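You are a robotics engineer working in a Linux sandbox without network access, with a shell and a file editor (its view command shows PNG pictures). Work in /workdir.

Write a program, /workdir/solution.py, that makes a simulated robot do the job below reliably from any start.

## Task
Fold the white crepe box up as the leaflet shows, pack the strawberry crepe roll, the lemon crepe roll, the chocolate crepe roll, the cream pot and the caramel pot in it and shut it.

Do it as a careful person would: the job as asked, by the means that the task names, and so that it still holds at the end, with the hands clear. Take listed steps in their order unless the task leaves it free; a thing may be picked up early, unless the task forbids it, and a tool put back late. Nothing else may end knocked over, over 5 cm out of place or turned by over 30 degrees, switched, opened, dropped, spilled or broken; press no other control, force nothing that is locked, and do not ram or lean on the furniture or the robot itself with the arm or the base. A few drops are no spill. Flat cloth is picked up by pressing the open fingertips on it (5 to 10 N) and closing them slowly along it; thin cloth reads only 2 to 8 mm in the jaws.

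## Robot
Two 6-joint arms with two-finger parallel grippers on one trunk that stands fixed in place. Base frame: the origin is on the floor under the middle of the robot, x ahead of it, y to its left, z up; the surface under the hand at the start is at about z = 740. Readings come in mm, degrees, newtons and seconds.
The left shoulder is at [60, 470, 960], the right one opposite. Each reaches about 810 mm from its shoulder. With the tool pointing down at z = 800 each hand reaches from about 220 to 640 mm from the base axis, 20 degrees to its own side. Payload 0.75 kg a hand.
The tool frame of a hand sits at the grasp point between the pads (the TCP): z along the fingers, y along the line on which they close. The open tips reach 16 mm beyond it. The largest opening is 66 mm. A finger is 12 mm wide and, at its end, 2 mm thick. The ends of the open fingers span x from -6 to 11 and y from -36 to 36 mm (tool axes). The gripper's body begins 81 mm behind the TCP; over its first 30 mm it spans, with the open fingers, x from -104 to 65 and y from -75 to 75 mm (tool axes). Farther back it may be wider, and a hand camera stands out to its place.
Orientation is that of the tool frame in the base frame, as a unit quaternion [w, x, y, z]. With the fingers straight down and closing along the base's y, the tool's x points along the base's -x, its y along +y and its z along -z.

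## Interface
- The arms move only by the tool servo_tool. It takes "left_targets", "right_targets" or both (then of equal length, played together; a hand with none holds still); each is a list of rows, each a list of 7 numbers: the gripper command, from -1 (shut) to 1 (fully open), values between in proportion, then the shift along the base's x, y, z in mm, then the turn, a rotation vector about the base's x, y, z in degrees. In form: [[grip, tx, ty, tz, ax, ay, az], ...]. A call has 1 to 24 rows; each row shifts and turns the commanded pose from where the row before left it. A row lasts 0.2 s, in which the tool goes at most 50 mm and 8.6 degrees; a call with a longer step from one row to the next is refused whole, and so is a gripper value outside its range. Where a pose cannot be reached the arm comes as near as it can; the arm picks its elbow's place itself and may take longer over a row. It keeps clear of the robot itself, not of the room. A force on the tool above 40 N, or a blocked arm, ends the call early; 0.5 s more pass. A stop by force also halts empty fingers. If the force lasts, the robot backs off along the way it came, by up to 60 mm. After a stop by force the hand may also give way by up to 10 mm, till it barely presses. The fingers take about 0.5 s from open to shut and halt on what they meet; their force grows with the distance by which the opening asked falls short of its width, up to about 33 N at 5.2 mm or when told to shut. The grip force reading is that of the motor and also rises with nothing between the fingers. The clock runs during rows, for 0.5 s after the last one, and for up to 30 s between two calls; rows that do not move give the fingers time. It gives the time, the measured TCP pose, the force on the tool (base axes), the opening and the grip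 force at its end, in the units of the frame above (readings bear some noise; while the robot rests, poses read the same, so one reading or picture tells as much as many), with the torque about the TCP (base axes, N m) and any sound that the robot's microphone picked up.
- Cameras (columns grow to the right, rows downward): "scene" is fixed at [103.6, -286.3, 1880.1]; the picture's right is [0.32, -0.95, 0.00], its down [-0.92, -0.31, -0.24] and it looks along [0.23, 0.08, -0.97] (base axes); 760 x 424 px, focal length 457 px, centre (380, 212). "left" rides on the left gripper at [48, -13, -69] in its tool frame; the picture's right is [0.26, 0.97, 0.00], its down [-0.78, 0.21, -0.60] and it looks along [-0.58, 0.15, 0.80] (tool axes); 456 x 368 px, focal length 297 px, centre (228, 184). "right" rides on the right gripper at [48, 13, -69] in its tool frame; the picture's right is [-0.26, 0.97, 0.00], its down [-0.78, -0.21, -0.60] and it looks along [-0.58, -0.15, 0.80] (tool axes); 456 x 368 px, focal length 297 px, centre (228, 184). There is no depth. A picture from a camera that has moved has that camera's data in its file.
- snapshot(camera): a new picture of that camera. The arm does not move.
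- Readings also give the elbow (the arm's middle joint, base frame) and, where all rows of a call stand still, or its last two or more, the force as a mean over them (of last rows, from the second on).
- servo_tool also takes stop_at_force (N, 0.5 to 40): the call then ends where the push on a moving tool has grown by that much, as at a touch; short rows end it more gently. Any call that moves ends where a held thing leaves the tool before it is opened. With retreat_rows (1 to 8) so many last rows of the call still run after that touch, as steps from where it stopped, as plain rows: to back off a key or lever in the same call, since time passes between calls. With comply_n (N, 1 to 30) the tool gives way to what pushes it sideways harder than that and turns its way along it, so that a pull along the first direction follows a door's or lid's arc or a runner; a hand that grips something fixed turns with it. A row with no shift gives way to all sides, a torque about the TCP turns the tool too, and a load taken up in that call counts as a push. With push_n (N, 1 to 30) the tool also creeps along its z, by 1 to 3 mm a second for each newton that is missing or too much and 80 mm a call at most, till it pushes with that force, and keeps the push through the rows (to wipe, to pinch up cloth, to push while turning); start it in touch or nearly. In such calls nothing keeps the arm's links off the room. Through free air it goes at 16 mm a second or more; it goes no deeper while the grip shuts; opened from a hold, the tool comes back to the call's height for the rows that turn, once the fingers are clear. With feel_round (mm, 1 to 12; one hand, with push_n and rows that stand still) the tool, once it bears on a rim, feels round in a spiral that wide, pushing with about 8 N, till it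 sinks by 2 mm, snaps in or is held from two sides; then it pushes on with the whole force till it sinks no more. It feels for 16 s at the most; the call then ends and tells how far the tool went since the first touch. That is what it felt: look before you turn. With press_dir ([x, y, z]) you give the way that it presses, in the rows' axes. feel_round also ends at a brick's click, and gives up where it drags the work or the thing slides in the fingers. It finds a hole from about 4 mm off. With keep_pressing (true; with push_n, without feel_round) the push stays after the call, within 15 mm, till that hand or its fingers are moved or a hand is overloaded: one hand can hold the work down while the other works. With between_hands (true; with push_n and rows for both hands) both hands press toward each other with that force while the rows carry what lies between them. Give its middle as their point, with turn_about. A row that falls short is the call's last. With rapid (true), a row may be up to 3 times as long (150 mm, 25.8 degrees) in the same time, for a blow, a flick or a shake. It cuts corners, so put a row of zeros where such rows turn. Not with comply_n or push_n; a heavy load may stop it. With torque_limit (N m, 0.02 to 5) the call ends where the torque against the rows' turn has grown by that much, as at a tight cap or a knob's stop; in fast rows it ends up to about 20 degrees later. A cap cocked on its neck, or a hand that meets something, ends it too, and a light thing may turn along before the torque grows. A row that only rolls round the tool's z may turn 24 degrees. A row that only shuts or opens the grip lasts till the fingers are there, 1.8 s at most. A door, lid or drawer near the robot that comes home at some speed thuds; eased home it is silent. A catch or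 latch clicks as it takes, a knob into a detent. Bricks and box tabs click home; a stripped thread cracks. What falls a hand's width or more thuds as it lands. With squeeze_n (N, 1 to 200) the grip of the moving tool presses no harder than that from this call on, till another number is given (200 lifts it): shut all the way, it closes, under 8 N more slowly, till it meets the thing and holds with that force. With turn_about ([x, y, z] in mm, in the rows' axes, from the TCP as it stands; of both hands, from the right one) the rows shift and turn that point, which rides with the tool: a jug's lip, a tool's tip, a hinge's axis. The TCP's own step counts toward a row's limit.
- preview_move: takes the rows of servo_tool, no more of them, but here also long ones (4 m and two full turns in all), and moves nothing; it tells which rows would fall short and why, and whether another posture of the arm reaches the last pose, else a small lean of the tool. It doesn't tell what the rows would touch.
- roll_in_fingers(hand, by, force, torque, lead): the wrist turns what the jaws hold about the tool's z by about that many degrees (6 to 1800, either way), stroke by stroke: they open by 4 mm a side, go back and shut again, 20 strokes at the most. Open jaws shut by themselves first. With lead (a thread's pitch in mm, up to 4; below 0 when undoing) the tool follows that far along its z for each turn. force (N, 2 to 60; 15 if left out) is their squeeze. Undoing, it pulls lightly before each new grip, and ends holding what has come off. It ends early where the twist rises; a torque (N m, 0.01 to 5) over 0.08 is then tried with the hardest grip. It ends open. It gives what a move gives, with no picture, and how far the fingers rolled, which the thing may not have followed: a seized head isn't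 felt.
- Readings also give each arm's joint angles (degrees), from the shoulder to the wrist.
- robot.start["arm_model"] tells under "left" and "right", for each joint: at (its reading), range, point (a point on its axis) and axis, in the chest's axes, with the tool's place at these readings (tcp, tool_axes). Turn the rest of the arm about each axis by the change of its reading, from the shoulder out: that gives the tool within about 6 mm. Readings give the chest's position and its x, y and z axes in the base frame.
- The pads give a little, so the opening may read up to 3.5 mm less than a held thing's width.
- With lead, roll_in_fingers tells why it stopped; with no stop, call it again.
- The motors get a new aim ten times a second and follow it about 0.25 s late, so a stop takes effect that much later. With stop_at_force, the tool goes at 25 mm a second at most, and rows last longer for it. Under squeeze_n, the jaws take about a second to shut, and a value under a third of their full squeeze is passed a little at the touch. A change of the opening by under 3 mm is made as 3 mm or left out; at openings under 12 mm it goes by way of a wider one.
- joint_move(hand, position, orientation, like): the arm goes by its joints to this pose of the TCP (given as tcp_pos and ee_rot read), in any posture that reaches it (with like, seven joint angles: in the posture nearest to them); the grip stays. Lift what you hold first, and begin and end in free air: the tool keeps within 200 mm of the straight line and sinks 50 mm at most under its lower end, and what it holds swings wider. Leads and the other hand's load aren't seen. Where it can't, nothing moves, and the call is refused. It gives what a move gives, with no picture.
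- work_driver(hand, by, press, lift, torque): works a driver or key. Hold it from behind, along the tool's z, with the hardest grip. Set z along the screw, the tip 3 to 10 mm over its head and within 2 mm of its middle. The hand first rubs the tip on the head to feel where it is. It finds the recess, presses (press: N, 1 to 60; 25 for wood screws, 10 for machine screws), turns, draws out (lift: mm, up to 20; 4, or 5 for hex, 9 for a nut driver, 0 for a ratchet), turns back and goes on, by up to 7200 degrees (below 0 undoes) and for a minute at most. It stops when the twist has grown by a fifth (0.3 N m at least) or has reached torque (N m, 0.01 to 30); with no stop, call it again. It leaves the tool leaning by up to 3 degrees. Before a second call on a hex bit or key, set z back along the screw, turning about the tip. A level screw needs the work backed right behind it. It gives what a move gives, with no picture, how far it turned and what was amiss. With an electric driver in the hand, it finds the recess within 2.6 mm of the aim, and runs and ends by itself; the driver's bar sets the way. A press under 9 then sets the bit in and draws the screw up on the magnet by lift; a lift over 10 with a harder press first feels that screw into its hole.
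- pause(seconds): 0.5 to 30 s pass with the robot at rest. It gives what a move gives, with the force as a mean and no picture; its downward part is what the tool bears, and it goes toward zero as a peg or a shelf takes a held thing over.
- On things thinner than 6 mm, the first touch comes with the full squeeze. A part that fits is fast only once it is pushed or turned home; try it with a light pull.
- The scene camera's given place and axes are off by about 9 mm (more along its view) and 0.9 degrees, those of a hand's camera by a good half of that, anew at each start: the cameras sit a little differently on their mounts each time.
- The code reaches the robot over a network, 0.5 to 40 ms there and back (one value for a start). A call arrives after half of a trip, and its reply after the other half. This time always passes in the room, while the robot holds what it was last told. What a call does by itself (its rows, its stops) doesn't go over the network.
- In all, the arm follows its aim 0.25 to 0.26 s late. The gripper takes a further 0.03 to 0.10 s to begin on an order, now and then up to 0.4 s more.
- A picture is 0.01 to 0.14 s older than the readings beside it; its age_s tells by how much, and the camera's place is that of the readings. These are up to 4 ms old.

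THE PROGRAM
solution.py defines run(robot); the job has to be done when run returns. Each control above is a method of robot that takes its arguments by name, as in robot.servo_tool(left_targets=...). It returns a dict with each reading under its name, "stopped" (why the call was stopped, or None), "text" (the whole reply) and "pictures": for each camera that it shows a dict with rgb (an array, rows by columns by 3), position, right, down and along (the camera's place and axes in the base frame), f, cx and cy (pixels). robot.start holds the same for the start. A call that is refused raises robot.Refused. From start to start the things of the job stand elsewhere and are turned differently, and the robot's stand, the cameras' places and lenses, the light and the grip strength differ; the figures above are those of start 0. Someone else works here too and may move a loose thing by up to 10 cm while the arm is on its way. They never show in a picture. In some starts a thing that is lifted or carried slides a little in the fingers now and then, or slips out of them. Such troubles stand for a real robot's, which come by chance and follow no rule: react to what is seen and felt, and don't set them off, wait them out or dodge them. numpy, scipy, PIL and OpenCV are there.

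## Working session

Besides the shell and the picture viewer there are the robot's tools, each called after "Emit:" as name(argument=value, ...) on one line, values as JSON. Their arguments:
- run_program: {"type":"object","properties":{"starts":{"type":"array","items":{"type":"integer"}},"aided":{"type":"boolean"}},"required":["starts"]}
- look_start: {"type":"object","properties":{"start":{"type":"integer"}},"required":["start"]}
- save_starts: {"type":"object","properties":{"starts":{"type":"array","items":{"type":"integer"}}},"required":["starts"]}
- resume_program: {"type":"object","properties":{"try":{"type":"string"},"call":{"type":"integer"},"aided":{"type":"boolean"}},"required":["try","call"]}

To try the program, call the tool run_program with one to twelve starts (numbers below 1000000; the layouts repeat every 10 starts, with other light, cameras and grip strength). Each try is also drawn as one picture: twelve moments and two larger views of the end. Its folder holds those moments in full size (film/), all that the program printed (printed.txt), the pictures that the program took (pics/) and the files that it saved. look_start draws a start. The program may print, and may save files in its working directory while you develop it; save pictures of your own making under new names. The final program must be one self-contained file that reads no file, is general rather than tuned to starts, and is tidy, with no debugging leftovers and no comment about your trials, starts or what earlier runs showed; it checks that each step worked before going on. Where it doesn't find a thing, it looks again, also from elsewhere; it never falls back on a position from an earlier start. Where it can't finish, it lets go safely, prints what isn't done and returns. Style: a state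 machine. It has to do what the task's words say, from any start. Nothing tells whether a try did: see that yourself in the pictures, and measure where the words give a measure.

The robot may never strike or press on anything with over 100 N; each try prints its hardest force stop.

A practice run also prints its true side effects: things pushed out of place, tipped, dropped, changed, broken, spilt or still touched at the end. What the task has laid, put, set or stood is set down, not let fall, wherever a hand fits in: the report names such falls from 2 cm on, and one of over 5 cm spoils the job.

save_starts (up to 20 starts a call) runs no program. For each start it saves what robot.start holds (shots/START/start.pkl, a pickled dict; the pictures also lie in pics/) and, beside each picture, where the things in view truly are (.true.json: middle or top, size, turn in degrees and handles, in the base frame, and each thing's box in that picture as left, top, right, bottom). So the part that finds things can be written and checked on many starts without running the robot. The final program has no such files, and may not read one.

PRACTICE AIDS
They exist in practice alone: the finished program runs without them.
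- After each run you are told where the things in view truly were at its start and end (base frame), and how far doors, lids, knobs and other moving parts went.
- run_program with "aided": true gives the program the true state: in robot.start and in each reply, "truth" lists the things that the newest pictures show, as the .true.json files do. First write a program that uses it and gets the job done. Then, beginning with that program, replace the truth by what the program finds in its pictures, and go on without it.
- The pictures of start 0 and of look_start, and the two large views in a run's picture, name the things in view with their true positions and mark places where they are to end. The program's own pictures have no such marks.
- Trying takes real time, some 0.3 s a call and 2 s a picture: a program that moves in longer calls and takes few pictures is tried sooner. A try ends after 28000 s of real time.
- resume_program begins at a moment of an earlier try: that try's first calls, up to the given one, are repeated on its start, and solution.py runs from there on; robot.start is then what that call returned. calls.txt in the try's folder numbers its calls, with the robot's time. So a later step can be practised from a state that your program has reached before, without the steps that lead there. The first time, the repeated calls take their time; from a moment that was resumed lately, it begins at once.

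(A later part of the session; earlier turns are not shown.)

```bash
cd /workdir; ls; wc -l src/*; cat tmp/full.py; cat src/a_base.py src/b_arm.py
```

```text
dev
old
pics
runs
shots
solution.py
src
start0
tmp
   105 src/a_base.py
   310 src/b_arm.py
   176 src/c_box.py
   257 src/d_sight.py
   105 src/e_goods.py
   261 src/f_cell.py
   302 src/f_pack.py
   321 src/g_fold.py
   142 src/h_lid.py
   146 src/j_job.py
  2125 total
import sys; sys.path.insert(0,'/workdir/dev')
from harness import *
@experiment
def run(robot):
    j=Job(Link(robot)); j.run(); final(j)
"""Fold a roll-end box up from its flat blank, pack it and shut it, with two arms.

Lengths are in mm, angles in degrees and forces in N.  The program works in a frame in which the
blank's lid lies to the robot's right; if it lies to the left, readings and orders are mirrored.
"""
import re
from collections import Counter, namedtuple
from contextlib import suppress
from copy import copy
from functools import partial
from itertools import product

import cv2
import numpy as np
from scipy import ndimage
from scipy.spatial import ConvexHull
from scipy.spatial.transform import Rotation

TABLE = 740.0
EX, EY, EZ = np.eye(3)
ZERO = np.zeros(3)


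class Trouble(Exception):
    """A step did not go as planned."""


class Slipped(Trouble):
    """What the fingers held has left them."""


class Overloaded(Trouble):
    """The force on a tool has passed the robot's limit."""


# ---------------------------------------------------------------------------------- geometry

def vec(*values):
    return np.array(values, float)


def norm(v):
    return float(np.linalg.norm(v))


def unit(v):
    return np.asarray(v, float) / norm(v)


def sin(angle):
    return np.sin(np.radians(angle))


def cos(angle):
    return np.cos(np.radians(angle))


def atan2(y, x):
    return np.degrees(np.arctan2(y, x))


def wrap(angle):
    return (angle + 180) % 360 - 180


def turn(rotation_vector):
    return cv2.Rodrigues(np.radians(np.asarray(rotation_vector, float)))[0]


def turn_vector(matrix):
    return Rotation.from_matrix(matrix).as_rotvec(degrees=True)


def tool_axes(along, closing):
    """The tool's orientation with its fingers along one direction and closing along another."""
    z = unit(along)
    y = unit(closing - z * (z @ closing))
    return np.column_stack([np.cross(y, z), y, z])


class Solid:
    """A convex body, given by its corners."""

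    def __init__(self, corners):
        self.corners = np.array(corners, float)
        planes = np.unique(ConvexHull(self.corners).equations.round(5), axis=0)
        self.normals, self.offsets = planes[:, :3], planes[:, 3]

    @classmethod
    def block(cls, xs, ys, zs):
        return cls([(x, y, z) for x in xs for y in ys for z in zs])

    def distance(self, points):
        """How far each point lies outside (less than the true distance near corners)."""
        return (points @ self.normals.T + self.offsets).max(-1)

    def hides(self, eye, points, margin=0.0):
        """Whether the body lies between the eye and each point."""
        start = self.normals @ eye + self.offsets - margin
        rate = (points - eye) @ self.normals.T
        with np.errstate(divide='ignore', invalid='ignore'):
            at = -start / rate
        enter = np.where(rate < 0, at, 0).max(1)
        leave = np.where(rate >= 0, at, 1).min(1)
        return np.maximum(enter, 0) < np.minimum(leave, 1)
# -------------------------------------------------------------------------------------- arms

OPEN = 66.0
TIP = vec(2.5, 0, 16)                       # the middle of the shut fingertips, in tool axes
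DOWN = np.diag([-1.0, 1.0, -1.0])
MOST = 35.0                                 # the largest force reading that is planned for
JOINT_LOW = vec(-175, -102, 4, -172, 12, -172)
JOINT_HIGH = vec(175, 68, 176, 172, 124, 172)
PLAY = vec(.15, .68, .42, .2, .22, .2)      # how far friction keeps each joint behind its aim
SAG = vec(0, .16, .17, 1.0, .1, .3)         # how far each joint gives to gravity, per N m
GIVE = vec(.8, .21, .21, .8, .35, 2.0)      # how far it gives to a load on the tool, per N m

BODY = [Solid.block((-24, 24), (-75, 75), (-125, -81)),
        Solid.block((38, 68), (-35, 35), (-95, -58)),
        Solid.block((-104, -24), (-45, 45), (-145, -92)),
        Solid.block((-35, 35), (-35, 35), (-200, -125))]
FINGER = Solid([(TIP[0] + x * half, y, z) for x in (-1, 1)
                for z, half, thick in ((16, 6, 2), (-39, 23, 20), (-62, 30, 20), (-81, 30, 20))
                for y in (0, thick)])
LINK = Solid.block((-32, 32), (-32, 32), (-30, 335))
STAND = [(solid, ZERO, np.eye(3)) for solid in [Solid.block((-280, 178), (-600, 600), (790, 830))] + [
    Solid([(60 + radius * cos(angle), y + radius * sin(angle), z) for angle in range(0, 360, 60)
           for radius, z in ((85, 830), (55, 990))]) for y in (470, -470)]]

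Way = namedtuple('Way', 'p R grip push', defaults=(None, None))
Way.__doc__ = """A pose of the TCP, with the opening and the force to exert there."""


def way(place, axes, point=TIP, grip=None, push=None):
    """The Way that puts a point of the tool at a place."""
    return Way(place - axes @ point, axes, grip, push)


def shifted(target, shift):
    return target._replace(p=target.p + shift)


def rows_between(a, b, speed, spin):
    """How many rows it takes from one Way to another."""
    effort = 0 if a.push is None or b.push is None else norm(b.push - a.push) / 12
    return max(1, int(np.ceil(max(norm(b.p - a.p) / speed + effort, norm(turn_vector(b.R @ a.R.T)) / spin) - 1e-3)))


def line(a, b, count):
    """So many poses, evenly spaced, that lead from one Way to another."""
    swing = turn_vector(b.R @ a.R.T)
    return [Way(a.p + (b.p - a.p) * t, turn(swing * t) @ a.R) for t in np.arange(1, count + 1) / count]


def finger_tip(side, opening=OPEN):
    """The inner edge of the tip of the finger on the tool's +y or -y side."""
    return TIP + vec(0, side * opening / 2, 0)


class Arm:
    """One arm: its kinematics, its errors and what it was last told."""

    def __init__(self, name):
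        self.name = name
        self.side = 1 if name == 'left' else -1
        self.shoulder = vec(60, 470 * self.side, 960)
        self.offset = np.zeros(6)       # true less read joint angles
        self.mount = np.zeros(6)        # shift and turn of the camera on its mount
        self.sense = np.zeros(6)        # which way each joint last moved
        self.read = self.aim = self.order = self.rest = None
        self.force = ZERO
        self.opening = self.grip = OPEN
        self.push = ZERO

    def chain(self, q):
        """The TCP's place and axes, and a point on and the direction of each joint's axis."""
        roll = -self.side * EZ
        links = ((ZERO, roll), (ZERO, EY), (vec(59.5, 0, 300), EY),
                 (300 * EZ, roll), (ZERO, EY), (ZERO, roll))
        p, R, points, axes = self.shoulder, np.eye(3), [], []
        for (shift, axis), angle in zip(links, q):
            p = p + R @ shift
            points.append(p)
            axes.append(R @ axis)
            R = R @ turn(axis * angle)
        return p + 199.8 * R[:, 2], R, np.array(points), np.array(axes)

    def joints(self, p, R):
        """The joint angles for a pose of the TCP, or None if it is too far away."""
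        wrist = p - 199.8 * R[:, 2] - self.shoulder
        upper, skew = np.hypot(59.5, 300), atan2(59.5, 300)
        c = (wrist @ wrist - upper ** 2 - 300 ** 2) / (600 * upper)
        if abs(c) > 1:
            return None
        bend = np.degrees(np.arccos(c))
        waist = atan2(wrist[1], wrist[0])
        lift = atan2(norm(wrist[:2]), wrist[2]) - atan2(300 * sin(bend), upper + 300 * c) - skew
        M = (turn(waist * EZ) @ turn((lift + bend + skew) * EY)).T @ R
        s = -self.side
        return vec(s * waist, lift, bend + skew, s * atan2(M[1, 2], M[0, 2]),
                   atan2(norm(M[:2, 2]), M[2, 2]), s * atan2(M[2, 1], -M[2, 0]))

    def reach(self, target):
        """The joint angles for a Way, or None if the arm can't take it with room to spare."""
        q = self.joints(target.p, target.R)
        if q is None or q[2] < 28 or np.any(q < JOINT_LOW) or np.any(q > JOINT_HIGH):
            return None
        return q

    def follows(self, path):
        """Whether the arm can pass through these Ways without its wrist swinging round between them."""
        joints = [self.reach(target) for a, b in zip(path, path[1:]) for target in line(a, b, rows_between(a, b, 15, 10))]
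        return all(q is not None for q in joints) and np.abs(np.diff(joints, axis=0)).max() < 35

    def pose(self):
        """Where the TCP truly is."""
        return Way(*self.chain(self.read + self.offset)[:2])

    def aimed(self):
        """Where the TCP is meant to be."""
        return Way(*self.chain(self.aim)[:2])

    def place(self, point=TIP):
        p, R = self.pose()[:2]
        return p + R @ point

    def lag(self, q, push):
        """How far the joints stay behind their orders at these angles."""
        p, R, points, axes = self.chain(q)
        elbow, wrist = points[2], points[3]
        moment = GIVE * np.sum(np.cross(axes, p - points) * push, 1) / 1000
        for last, mass, middle in ((2, .8, (self.shoulder + elbow) / 2), (3, .7, (elbow + wrist) / 2),
                                   (6, .8, wrist + R @ vec(-10, 0, 100))):
            moment[:last] += (SAG * np.cross(axes, middle - points)[:, 2])[:last] * mass * 9.81e-3
        return moment + PLAY * self.sense

    def bearable(self, q, push):
        """As much of a push as keeps the force reading, with the joints' friction in it, off its limit."""
        p, _, points, axes = self.chain(q)
        levers = np.hstack([np.cross(axes, p - points) / 1000, axes])
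        friction = np.linalg.solve(levers, PLAY * self.sense / GIVE)[:3]
        return next((push * share for share in np.arange(1, .3, -.03) if norm(push * share + friction) < MOST), push * .3)

    def row(self, q, grip, push):
        """The servo row that brings the joints to these true angles."""
        self.sense = np.clip(self.sense + (q - self.aim) / .08, -1, 1)
        self.aim, self.grip, self.push = q, grip, push
        p, R = self.chain(q - self.offset + self.lag(q, self.bearable(q, push)))[:2]
        (p0, R0), self.order = self.order, (p, R)
        return [np.clip(2 * grip / OPEN - 1, -1, 1), *(p - p0), *turn_vector(R @ R0.T)]

    def learn(self):
        """Work out, from where the arm has come to rest in free air, what the robot takes its order to be."""
        error = self.aim - self.read - self.offset
        stuck = np.abs(self.sense) < .9
        share = stuck * (np.clip(self.sense + error / PLAY, -1, 1) - self.sense) * PLAY
        self.order = self.chain(self.aim - self.offset + self.lag(self.aim, ZERO) - error + share)[:2]
        return error

    def solids(self, q=None, opening=None):
        """The arm's bodies, each as (solid, origin, axes)."""
        p, R, points, _ = self.chain(self.read + self.offset if q is None else q)
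        half = (self.opening if opening is None else opening) / 2
        parts = [(body, p, R) for body in BODY]
        parts += [(FINGER, p + R[:, 1] * s * half, R * vec(1, s, 1)) for s in (1, -1)]
        for a, b in ((points[0], points[2]), (points[2], points[3])):
            parts.append((LINK, a, tool_axes(b - a, np.cross(b - a, EZ) + 1e-6 * EY)))
        return parts


class Robot:
    """The two arms, moved in true coordinates, and the cameras."""

    def __init__(self, link):
        self.link = link
        self.mirrored = False
        self.left, self.right = self.arms = Arm('left'), Arm('right')
        self.clicks = 0
        self.take(link.start)
        for arm in self.arms:
            self.restart(arm)
            arm.order = (arm.order[0] + vec(1, 0, 8), DOWN)

    def outer(self, name):
        """What the robot calls this hand or camera."""
        return {'left': 'right', 'right': 'left'}.get(name, name) if self.mirrored else name

    def flip(self):
        return vec(1, -1 if self.mirrored else 1, 1)

    def mirror(self):
        """Swap left and right in all that follows."""
        self.mirrored = not self.mirrored
        self.left, self.right = self.arms = self.right, self.left
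        m = vec(1, -1, 1)
        for arm, name in zip(self.arms, ('left', 'right')):
            arm.name, arm.side, arm.shoulder = name, -arm.side, arm.shoulder * m
            arm.order = (arm.order[0] * m, arm.order[1] * np.outer(m, m))

    def take(self, reply):
        m = self.flip()
        for arm in self.arms:
            name = self.outer(arm.name)
            w, x, y, z = reply[name + '_ee_rot']
            R = Rotation.from_quat([x, y, z, w]).as_matrix() * np.outer(m, m)
            q = arm.joints(np.array(reply[name + '_tcp_pos']) * m, R)
            arm.read = np.delete(reply[name + '_joint angles'], 2) if q is None else q
            arm.opening = reply[name + '_opening']
            arm.force = np.array(reply[name + '_force']) * m
        self.time = reply['t']
        self.clicks += sum(line.count('click') for line in reply['text'].splitlines() if line.startswith('heard'))

    @staticmethod
    def restart(arm):
        """After a stop the orders go on from where the arm stands."""
        arm.aim, arm.order, arm.push = arm.read + arm.offset, arm.chain(arm.read)[:2], ZERO

    @staticmethod
    def shortfall(text):
        """Why a move has fallen short, if it has by more than a little."""
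        misses = np.array(re.findall(r'short by ([\d.]+) mm and ([\d.]+) degrees', text), float)
        return 'a pose is out of reach' if 'other arm' in text or np.any(misses > 5) else None

    def play(self, steps, holding=False, **options):
        """Send each arm through its list of (joint angles, opening, push)."""
        m = self.flip()
        signs = np.r_[1, m, m * m[1]]
        table, owners = [], []
        for i in range(max(map(len, steps.values()))):
            rows = np.array([signs * arm.row(*path[min(i, len(path) - 1)]) for arm, path in steps.items()])
            parts = int(max(max(norm(row[1:4]) / 49, norm(row[4:]) / 8.5) for row in rows)) + 1
            rows[:, 1:] /= parts
            table, owners = table + [rows] * parts, owners + [i] * parts
        for first in range(0, len(table), 24):
            chunk = np.array(table[first:first + 24])
            rows = {self.outer(arm.name) + '_targets': chunk[:, i].tolist() for i, arm in enumerate(steps)}
            reply = self.link.servo_tool(**rows, **options)
            self.take(reply)
            why = reply['stopped'] or self.shortfall(reply['text'])
            if not why:
                continue
            for arm in steps:
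                self.restart(arm)
            if 'left the tool' not in why:
                raise (Overloaded if 'force' in why else Trouble)(why)
            if holding:
                raise Slipped('what the fingers held has left them')
            row = re.search(r'row (\d+)', why)
            done = owners[first + min(int(row[1]) if row else 24, len(chunk)) - 1]
            return self.play({arm: path[min(done, len(path) - 1):] for arm, path in steps.items()}, **options)

    def posture(self, arm, target):
        q = arm.reach(target)
        if q is None:
            raise Trouble(f'the {self.outer(arm.name)} arm does not reach {(target.p * self.flip()).round()}')
        return q

    def move(self, paths, speed=26.0, spin=5.5, hold=0, **options):
        """Move the arms in straight lines through their Ways, which they pass together."""
        paths = {arm: [path] if isinstance(path, Way) else path for arm, path in paths.items()}
        now = {arm: arm.aimed()._replace(grip=arm.grip, push=arm.push) for arm in paths}
        steps = {arm: [] for arm in paths}
        for i in range(max(map(len, paths.values()))):
            legs = {}
            for arm, path in paths.items():
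                a, b = now[arm], path[min(i, len(path) - 1)]
                now[arm] = Way(b.p, b.R, a.grip if b.grip is None else b.grip, ZERO if b.push is None else b.push)
                legs[arm] = (a, now[arm])
            count = max(rows_between(a, b, speed, spin) for a, b in legs.values())
            for arm, (a, b) in legs.items():
                grips, pushes = (np.linspace(first, last, count + 1)[1:] for first, last in zip(a[2:], b[2:]))
                steps[arm] += zip([self.posture(arm, target) for target in line(a, b, count)], grips, pushes)
        self.play({arm: path + path[-1:] * hold for arm, path in steps.items()}, **options)

    def swing(self, targets):
        """Move the arms through free air, each joint evenly."""
        steps = {}
        for arm, target in targets.items():
            end = self.posture(arm, target)
            probe = [arm.chain(q) for q in np.linspace(arm.aim, end, 11)]
            pace = max(max(norm(a[0] - b[0]) / 34, norm(turn_vector(a[1] @ b[1].T)) / 6.8)
                       for a, b in zip(probe, probe[1:]))
            grip = arm.grip if target.grip is None else target.grip
            steps[arm] = [(q, grip, ZERO) for q in np.linspace(arm.aim, end, int(10 * pace) + 2)[1:]]
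        self.play(steps)
        for arm in steps:
            arm.learn()

    def settle(self, *arms, within=0.7):
        """Correct what the arms, in free air, still are off their aims."""
        for _ in range(2):
            off = [arm for arm in arms if norm(arm.pose().p - arm.aimed().p) > within]
            if not off:
                break
            for arm in off:
                error = arm.learn()
                arm.sense = np.where(np.abs(error) > .04, np.sign(error), arm.sense)
            self.play({arm: [(arm.aim, arm.grip, ZERO)] for arm in off})

    def set_grip(self, arm, opening, rows=3, **options):
        self.play({arm: [(arm.aim, opening, arm.push)] * rows}, **options)

    def wait(self, seconds):
        self.take(self.link.pause(seconds=seconds))

    def picture(self, camera):
        """A new picture, as (pixels, focal length, centre, camera place, camera axes)."""
        name = self.outer(camera)
        shot = self.link.snapshot(camera=name)['pictures'][name]
        m = self.flip()
        rgb, centre = np.asarray(shot['rgb']), vec(shot['cx'], shot['cy'])
        axes = np.column_stack([shot['right'], shot['down'], shot['along']]) * m[:, None]
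        if self.mirrored:
            rgb, centre[0], axes[:, 0] = rgb[:, ::-1].copy(), rgb.shape[1] - centre[0], -axes[:, 0]
        return rgb, shot['f'], centre - .5, np.array(shot['position']) * m, axes
```

```bash
cd /workdir; cat src/c_box.py src/d_sight.py
```

```text
# --------------------------------------------------------------------------------------- box

CARD = 3.2          # thickness of the card
NEAR, FAR = -1, 1   # the box's two sides, as the robot sees them

# Lightness and warmth, beyond the table's, of level card, upright card and cut edges, and what a crease takes off.
LIT, SHADE, CUT, SCORE = vec(.5, .24), vec(.08, .33), vec(-.3, .75), vec(.11, 0)


def both_halves(half):
    return half + [(-x, y) for x, y in reversed(half)]


class Panel:
    """One flat part of the blank.  The blank's x runs across it, its y toward the front wall."""

    def __init__(self, parent, hinge, outward, outline):
        self.parent = parent
        self.hinge, self.outward = vec(*hinge, 0), vec(*outward, 0)
        self.outline = np.array([(x, y, 0) for x, y in outline], float)
        self.solid = Solid([p + EZ * z for p in self.outline for z in (-CARD / 2, CARD / 2)])


def make_panels():
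    panels = {
        'base': Panel(None, (0, 0), (0, 0), both_halves([(101.6, -106.5), (101.6, 106.5)])),
        'front': Panel('base', (0, 106.5), (0, 1), both_halves([(102.7, 106.5), (102.7, 159.7)])),
        'rim': Panel('front', (0, 159.7), (0, 1), both_halves([(98.2, 159.7), (98.2, 166.3)])),
        'inner': Panel('rim', (0, 166.3), (0, 1), both_halves([(98, 166.3), (95.7, 216.6)])),
        'back': Panel('base', (0, -106.5), (0, -1), both_halves([(101.3, -106.5), (101.3, -159.8)])),
        'lid': Panel('back', (0, -159.8), (0, -1), both_halves([(97.2, -159.8), (97.2, -362.6)])),
        'flap': Panel('lid', (0, -362.6), (0, -1), both_halves([(92, -362.6), (80.5, -407)]))}
    ear = [(104.3, 103.1), (152.7, 103.1), (152.7, 142), (142.5, 162.2), (104.3, 162.2)]
    wing = [(97.2, 165.3), (105.6, 168), (112.2, 172), (119.8, 180), (125.6, 188), (132.4, 200),
            (140.6, 217), (140.6, 338), (97.2, 355.5)]
    for s in (NEAR, FAR):
        panels['side', s] = Panel('base', (101.6 * s, 0), (s, 0), [
            (x * s, y) for x, y in ((101.6, -103.1), (154.5, -103.1), (154.5, 103.1), (101.6, 103.1))])
        for name, end in (('front ear', 1), ('back ear', -1)):
            panels[name, s] = Panel(('side', s), (128.5 * s, 103.1 * end), (0, end),
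                                    [(x * s, y * end) for x, y in ear])
        panels['wing', s] = Panel('lid', (97.2 * s, -260), (s, 0), [(x * s, -y) for x, y in wing])
    return panels


PANELS = make_panels()
NAMES = list(PANELS)
INDEX = {name: i for i, name in enumerate(NAMES)}
WIDTH = {'side': 52.9, 'wing': 43.4, 'flap': 44.4, 'inner': 50.3}


def lineage(name):
    return [] if name is None else [name] + lineage(PANELS[name].parent)


# CARRIES[i, j]: turning panel i about its hinge moves panel j.
CARRIES = np.array([[a in lineage(b) for b in NAMES] for a in NAMES])


def carried(names):
    """Which panels these creases move."""
    return CARRIES[[INDEX[name] for name in names]].any(0)


SLOT_MIDDLE, SLOT_HALF = vec(56, 99.6), vec(18, 2.1)
LINE = 1.7          # half the width of the line that marks a crease


def trace_blank(step=7.0):
    """The panels' bounding planes, each with whether it is creased, and points along all edges and lines."""
    planes, lines = [], []
    for name, panel in PANELS.items():
        own = [(0, 0, s, -CARD / 2, 0) for s in (1, -1)]
        for a, b in zip(panel.outline, np.roll(panel.outline, -1, 0)):
            normal = unit(np.cross(b - a, EZ))
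            normal *= np.sign(normal @ (a - panel.outline.mean(0)))
            creased = any(other.solid.distance((a + b) / 2 + normal / 2) < 0 for other in PANELS.values())
            own.append((*normal, -normal @ a, creased))
            lines += [(name, a + shift, b + shift) for shift in (EZ * CARD / 2 - normal * LINE * creased, -EZ * CARD / 2)]
        planes.append(own + own[:1] * (11 - len(own)))
    for side, edge in product((NEAR, FAR), (-1, 1)):
        lines.append(('base', *(vec(*(SLOT_MIDDLE + SLOT_HALF * (end, edge)) * (side, 1), CARD / 2) for end in (-1, 1))))
    points = [(INDEX[name], a + (b - a) * (i + .5) / count, unit(b - a))
              for name, a, b in lines for count in [round(norm(b - a) / step)] for i in range(count)]
    return [np.array(planes, float).transpose(1, 0, 2)] + [np.array(column) for column in zip(*points)]


PLANES, EDGE_PANEL, EDGE_POINT, EDGE_TANGENT = trace_blank()
Hinge = namedtuple('Hinge', 'origin out up axis')
Hinge.__doc__ = """A crease: its middle, and its panel's direction and inner face's normal."""


class Box:
    """Where the box stands and how far each of its creases is folded."""

    def __init__(self, x=0.0, y=0.0, yaw=0.0):
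        self.pose = vec(x, y, TABLE + CARD / 2, 0, 0, yaw)     # place, tilts about x and y, yaw
        self.angles = np.zeros(len(NAMES))

    def __getitem__(self, name):
        return self.angles[INDEX[name]]

    def __setitem__(self, name, angle):
        self.angles[INDEX[name]] = angle

    def folded(self, angles):
        """A copy with some creases at other angles."""
        box = Box()
        box.pose, box.angles = self.pose.copy(), self.angles.copy()
        for name, angle in angles.items():
            box[name] = angle
        return box

    @property
    def axes(self):
        return turn([*self.pose[3:5], 0]) @ turn(self.pose[5] * EZ)

    def frames(self):
        """For each panel the (shift, rotation) that takes the flat blank's points to their places."""
        frames = {'base': (self.pose[:3].copy(), self.axes)}
        for name, panel in PANELS.items():
            if panel.parent:
                shift, R = frames[panel.parent]
                own = R @ turn(np.cross(panel.outward, EZ) * self[name])
                frames[name] = (shift + (R - own) @ panel.hinge, own)
        return frames

    def point(self, name, x, y, z=0.0):
        """Where a point of the flat blank is, z over the middle of this panel's card."""
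        shift, R = self.frames()[name]
        return shift + R @ vec(x, y, z)

    def at(self, x, y, height=0.0):
        """A place in the base's axes, at a height over the table."""
        return self.point('base', x, y, height - CARD / 2)

    def hinge(self, name, angle=None):
        shift, R = (self if angle is None else self.folded({name: angle})).frames()[name]
        out, up = R @ PANELS[name].outward, R[:, 2]
        return Hinge(shift + R @ PANELS[name].hinge, out, up, np.cross(out, up))

    def lip(self, name, angle):
        """The middle of the outer face's free edge, with the panel folded this far."""
        hinge = self.hinge(name, angle)
        return hinge.origin + hinge.out * WIDTH[name[0] if type(name) is tuple else name] - hinge.up * CARD / 2

    def solids(self):
        return [(PANELS[name].solid, *frame) for name, frame in self.frames().items()]

    def placing(self):
        """The frames as two arrays."""
        return [np.array(column) for column in zip(*self.frames().values())]

    def edges(self, which):
        """The places and directions of these edge points."""
        shifts, turns = (column[EDGE_PANEL[which]] for column in self.placing())
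        return [shifts + np.einsum('nij,nj->ni', turns, EDGE_POINT[which]), np.einsum('nij,nj->ni', turns, EDGE_TANGENT[which])]

    def tints(self, eye, rays):
        """How much lighter and warmer than the table it looks along each ray."""
        shifts, turns = self.placing()
        normals = np.einsum('pij,mpj->mpi', turns, PLANES[..., :3])
        heights = np.sum(normals * (eye - shifts), 2, keepdims=True) + PLANES[..., 3:4] + 1e-6
        nearness = (normals / -heights).astype(np.float32) @ rays.T.astype(np.float32)
        fronts = nearness + (heights < 0).astype(np.float32)
        enter, leave = fronts.min(0), (nearness - (heights > 0).astype(np.float32)).max(0)
        enter *= enter > np.maximum(leave, 0)
        each, panel = np.arange(len(rays)), enter.argmax(0)
        plane, met = fronts[:, panel, each].argmin(0), enter[panel, each]
        spot = np.einsum('ni,nij->nj', eye + rays / np.maximum(met, 1e-6)[:, None] - shifts[panel], turns[panel])
        own = PLANES[:, panel]
        line = (plane == 0) & np.any(own[..., 4] * (np.sum(own[..., :3] * spot, 2) + own[..., 3] > -LINE), 0)
        tints = SHADE + np.clip(normals[plane, panel, 2:], 0, 1) * (LIT - SHADE) - line[:, None] * SCORE
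        tints[(plane > 1) & (own[plane, each, 4] == 0)] = CUT
        slot = np.all(np.abs(np.column_stack([np.abs(spot[:, 0]), spot[:, 1]]) - SLOT_MIDDLE) < SLOT_HALF, 1)
        return tints * ((met > 0) & ~slot)[:, None]
# ------------------------------------------------------------------------------------- sight

def sample(image, places):
    """The image's values at an array of (column, row) places."""
    if not places.size:
        return np.zeros(places.shape[:-1] + image.shape[2:])
    flat = places.reshape(-1, places.shape[-2], 2).astype(np.float32)
    values = cv2.remap(image, flat[..., 0], flat[..., 1], cv2.INTER_LINEAR, borderMode=cv2.BORDER_REPLICATE)
    return values.reshape(places.shape[:-1] + image.shape[2:])


def hidden(solids, eye, points, margin=0.0):
    """Which points the solids hide from the eye."""
    covered = np.zeros(len(points), bool)
    for solid, origin, axes in solids:
        covered |= solid.hides((eye - origin) @ axes, (points - origin) @ axes, margin)
    return covered


def tint_image(rgb):
    """A picture's lightness and warmth."""
    rgb = rgb.astype(np.float32) + 25
    return np.dstack([np.log(rgb.mean(2)), 3 * cv2.GaussianBlur(np.log(rgb[..., 0] / rgb[..., 2]), (0, 0), .7)])


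Outline = namedtuple('Outline', 'which points pixels across contrast')
Outline.__doc__ = """Edge points in a view: indices, places, pixels, normals and the change of tint across each."""


class View:
    """One picture, with what is known of its camera's pose."""

    def __init__(self, robot, camera, scene_error):
        self.rgb, self.focal, self.centre, place, axes = robot.picture(camera)
        self.tints = tint_image(self.rgb)
        self.size = vec(*self.rgb.shape[1::-1])
        self.arm = next((arm for arm in robot.arms if arm.name == camera), None)
        self.slack = np.zeros(6)        # what is left of the camera's error in this picture alone
        self.given, self.error = (place, axes), scene_error
        self.width = 1.0                # how far, in pixels, an edge's two sides lie from it
        if self.arm:
            self.read = self.arm.read.copy()
            p, R = self.arm.chain(self.read)[:2]
            self.given, self.error, self.width = (R.T @ (place - p), R.T @ axes), self.arm.mount, 1.7
        self.others = sum((arm.solids() for arm in robot.arms if arm is not self.arm), STAND)
        self.update()
        self.mask()

    def mask(self):
        """Work out which parts of the picture the robot itself covers."""
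        cells = np.dstack(np.meshgrid(*(np.arange(3, size + 3, 6) for size in self.size)))
        ends = self.eye + 4000 * self.rays(cells.reshape(-1, 2))
        covered = hidden(self.others, self.eye, ends, 9)
        if self.arm:
            covered |= hidden(self.arm.solids()[len(BODY):-2], self.eye, ends, 3.5)
        self.clear = ~covered.reshape(cells.shape[:2])

    def update(self):
        """Work out the camera's pose, and how each unknown moves it: as (values, points, axes, slides)."""
        place, axes = self.given[0] + self.error[:3], turn(self.error[3:]) @ self.given[1]
        self.motions, R = [], np.eye(3)
        slides = np.arange(6) < 3
        if self.arm:
            p, R, points, directions = self.arm.chain(self.read + self.arm.offset)
            place, axes = p + R @ place, R @ axes
            self.motions.append((self.arm.offset, points, directions, np.zeros(6, bool)))
        self.eye, self.axes = place + self.slack[:3], turn(self.slack[3:]) @ axes
        self.motions += [(values, np.tile(self.eye, (6, 1)), np.vstack([frame.T, frame.T]), slides)
                         for values, frame in ((self.error, R), (self.slack, np.eye(3)))]

    def project(self, points):
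        local = (points - self.eye) @ self.axes
        return local[..., :2] / np.maximum(local[..., 2:], 5) * self.focal + self.centre

    def rays(self, pixels):
        return np.concatenate([(pixels - self.centre) / self.focal, np.ones_like(pixels[..., :1])], -1) @ self.axes.T

    def ground(self, pixels, height):
        """The points at a height that these pixels show."""
        rays = self.rays(pixels)
        return self.eye + rays * (height - self.eye[2]) / rays[..., 2:]

    def shows(self, pixels):
        """Which of these pixels lie in the picture and not on the robot."""
        cells = (pixels.clip(0, self.size - 1) / 6).astype(int)
        return np.all((pixels > 2) & (pixels < self.size - 3), -1) & self.clear[cells[..., 1], cells[..., 0]]

    def sees(self, points):
        return self.shows(self.project(points)) & ((points - self.eye) @ self.axes[:, 2] > 25)

    def colours(self, points):
        """The colours of those of these points that are in view."""
        columns, rows = self.project(points[self.sees(points)]).round().astype(int).T
        return self.rgb[rows, columns]

    def outline(self, box, panels=None, beyond=0):
        """The edges of the box that this view should show, and those so many pixels beyond its border."""
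        which = np.arange(len(EDGE_PANEL)) if panels is None else np.nonzero(panels[EDGE_PANEL])[0]
        points, tangents = box.edges(which)
        pixels = self.project(points)
        keep = self.shows(pixels) | np.all(np.abs(pixels - self.size / 2) < self.size / 2 + beyond, 1) & (beyond > 0)
        keep &= (points - self.eye) @ self.axes[:, 2] > 25
        which, points, pixels = which[keep], points[keep], pixels[keep]
        along = self.project(points + tangents[keep]) - pixels
        across = along[:, ::-1] * vec(1, -1) / (np.linalg.norm(along, axis=1, keepdims=True) + 1e-9)
        sides = box.tints(self.eye, self.rays(np.vstack([pixels - across * self.width / 2, pixels + across * self.width / 2])))
        contrast = sides[:len(which)] - sides[len(which):]
        keep = np.linalg.norm(contrast, axis=1) > (.1 if self.arm else .15)
        return Outline(*(column[keep] for column in (which, points, pixels, across, contrast)))

    def steps(self, outline, pixels):
        """How much the tint changes, in the way that it should, if the edges lie at these pixels."""
        side = outline.across * self.width
        change = sample(self.tints, pixels - side) - sample(self.tints, pixels + side)
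        return np.sum(change * outline.contrast, -1) / np.linalg.norm(outline.contrast, axis=1)

    def match(self, box, span, panels=None):
        """Look for the box's edges within span pixels: indices, found pixels, normals and weights."""
        outline = self.outline(box, panels)
        offsets = np.linspace(-span, span, 25)
        steps = self.steps(outline, outline.pixels + outline.across * offsets[:, None, None])
        best = (np.minimum(steps, .25 + .2 * steps) * (1 - .4 * (offsets[:, None] / span) ** 2)).argmax(0)
        weights = np.clip(steps.max(0) / .25, 0, 1) ** 2 * (best > 0) * (best < len(offsets) - 1)
        return outline.which, outline.pixels + outline.across * offsets[best, None], outline.across, weights

    def support(self, box, panels=None, span=1.0):
        """For each edge point in view, how far the picture bears it out (0 to 1), and how much that counts."""
        outline = self.outline(box, panels)
        expected = np.minimum(np.linalg.norm(outline.contrast, axis=1), .45)
        offsets = np.linspace(-span, span, 5)[:, None, None] * self.width
        steps = self.steps(outline, outline.pixels + outline.across * offsets).max(0)
        return np.clip(2 * steps / expected, 0, 1), expected / .45

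    def agreement(self, box, panels=None):
        """How well the picture bears the box out, from 0 to 1."""
        support, weights = self.support(box, panels)
        return support @ weights / (weights.sum() + 2)


def merit(views, box, panels=None, span=1.0):
    """By how much the edges that the views bear out outnumber those that they don't."""
    supports = [(view.support(box, panels, span), 3 if view.arm else 1) for view in views]
    return sum((support - .5) @ weights * worth for (support, weights), worth in supports)


def box_motions(box):
    """How the box's pose and its creases move its points, as in View.motions."""
    frames = box.frames()
    hinges = [(shift + R @ PANELS[name].hinge, R @ np.cross(PANELS[name].outward, EZ))
              for name, (shift, R) in ((name, frames[name]) for name in NAMES)]
    return [(box.pose, np.tile(box.pose[:3], (6, 1)), np.vstack([np.eye(3)] * 2), np.arange(6) < 3),
            (box.angles, *map(np.array, zip(*hinges)), np.zeros(len(NAMES), bool))]


def fit(views, box, unknowns, spans=(8, 5, 3, 2.5), panels=None):
    """Adjust the unknowns, each (array, expected values, spreads), till the box's edges fit the views."""
    ends = np.cumsum([len(values) for values, _, _ in unknowns])
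    columns = {id(values): slice(end - len(values), end) for (values, _, _), end in zip(unknowns, ends)}
    expected = np.concatenate([np.broadcast_to(mean, len(values)) for values, mean, _ in unknowns])
    firmness = np.concatenate([np.broadcast_to(spread, len(values)) for values, _, spread in unknowns]) ** -2.0
    for span in spans:
        matches = [view.match(box, span if view.arm else max(2, span / 2), panels) for view in views]
        for _ in range(2):
            normal = np.diag(firmness)
            slope = firmness * (np.concatenate([values for values, _, _ in unknowns]) - expected)
            own_motions = box_motions(box)
            for view, (which, found, across, trust) in zip(views, matches):
                points = box.edges(which)[0]
                local = (points - view.eye) @ view.axes
                misses = np.sum((view.project(points) - found) * across, 1)
                pull = np.column_stack([across, -np.sum(across * local[:, :2], 1) / local[:, 2]])
                pull = pull * view.focal / local[:, 2:] @ view.axes.T
                rates = np.zeros((len(which), ends[-1]))
                for sign, motions in ((-1, view.motions), (1, own_motions)):
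                    for values, origins, axes, slides in motions:
                        if id(values) in columns:
                            spin = np.cross(points, pull) @ axes.T - pull @ np.cross(axes, origins).T
                            rate = np.where(slides, pull @ axes.T, np.radians(spin))
                            if values is box.angles:
                                rate *= CARRIES[:, EDGE_PANEL[which]].T
                            rates[:, columns[id(values)]] = sign * rate
                weights = .5 * trust / view.width ** 2 / (1 + (misses / max(.7, span / 4)) ** 2)
                normal += rates.T @ (rates * weights[:, None])
                slope += rates.T @ (misses * weights)
            step = np.linalg.solve(normal, slope)
            for values, _, _ in unknowns:
                values -= step[columns[id(values)]]
            for view in views:
                view.update()


def blurred(view, blur):
    """The same view, made to show its edges from farther off."""
    soft = copy(view)
    soft.tints = cv2.GaussianBlur(view.tints, (0, 0), blur)
    return soft


def thinned(outline, most=130):
    return Outline(*(column[np.linspace(0, len(column) - 1, min(most, len(column))).astype(int)] for column in outline))


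def grid(reach, step):
    """Level shifts up to this reach, row by row."""
    ticks = np.arange(-(reach // step), reach // step + 1) * step
    return np.array([(x, y, 0) for x in ticks for y in ticks])


def rate_places(soft, box, yaw, shifts, panels=None):
    """How well the box, at this yaw, fits a blurred view at each shift."""
    trial = box.folded({})
    trial.pose[5] = yaw
    outline = thinned(soft.outline(trial, panels, 200 if shifts.max() > 50 else 0))
    pixels = soft.project(outline.points + shifts[:, None])
    return np.sum(np.clip(soft.steps(outline, pixels) / .13, -.3, 1) * soft.shows(pixels), 1) / (len(outline.which) + 5)


def search(views, box, yaws, reach, step, panels=None):
    """The poses within reach at which the box, as it is folded, fits the views better than near by.  The best is first."""
    shifts, total = grid(reach, step), 0
    for view in views:
        soft = blurred(view, step / (1.6 if view.arm else 6))
        total += np.array([rate_places(soft, box, yaw, shifts, panels) for yaw in yaws])
    cube = total.reshape(len(yaws), 2 * (reach // step) + 1, -1)
    rows, columns = np.nonzero((cube == ndimage.maximum_filter(cube, 3)).reshape(total.shape))
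    order = np.argsort(-total[rows, columns])[:4]
    return [np.r_[box.pose[:3] + shifts[column], 0, 0, yaws[row]] for row, column in zip(rows[order], columns[order])]


def common_place(views, box, reach=120, step=4):
    """The shift of the box on which these views, each some 15 mm and 3 degrees off, agree best."""
    shifts, yaws, total = grid(reach, step), box.pose[5] + np.arange(-9, 10, 3), 0
    for view in views:
        soft = blurred(view, 3)
        scores = np.array([rate_places(soft, box, yaw, shifts) for yaw in yaws]).clip(0)
        total += ndimage.maximum_filter(scores.reshape(len(yaws), 2 * (reach // step) + 1, -1) ** 2, (3, 9, 9))
    total = ndimage.gaussian_filter(total, (.7, 2, 2)).reshape(len(yaws), -1)
    return shifts[total.max(0).argmax()]


def align(view, box, reach):
    """Turn a hand's view, by its slack and within reach pixels, till the box's edges roughly fit."""
    soft = blurred(view, 2)
    shifts = np.array(list(product(range(-reach, reach + 1, 3), repeat=2)), float)
    start, best = view.axes.copy(), (-np.inf, view.slack[3:].copy())
    for roll in np.arange(-6, 6.1, 1.5):
        view.slack[3:] = start[:, 2] * roll
        view.update()
        outline = thinned(view.outline(box, beyond=reach))
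        pixels = outline.pixels + shifts[:, None]
        scores = np.sum(np.clip(soft.steps(outline, pixels), -.06, .2) * view.shows(pixels), 1)
        scores *= 1 - .1 * np.sum(shifts ** 2, 1) / reach ** 2
        if scores.max() > best[0]:
            du, dv = np.degrees(shifts[scores.argmax()] / view.focal) * .85
            best = (scores.max(), start @ vec(dv, -du, roll))
    view.slack[3:] = best[1]
    view.update()
```

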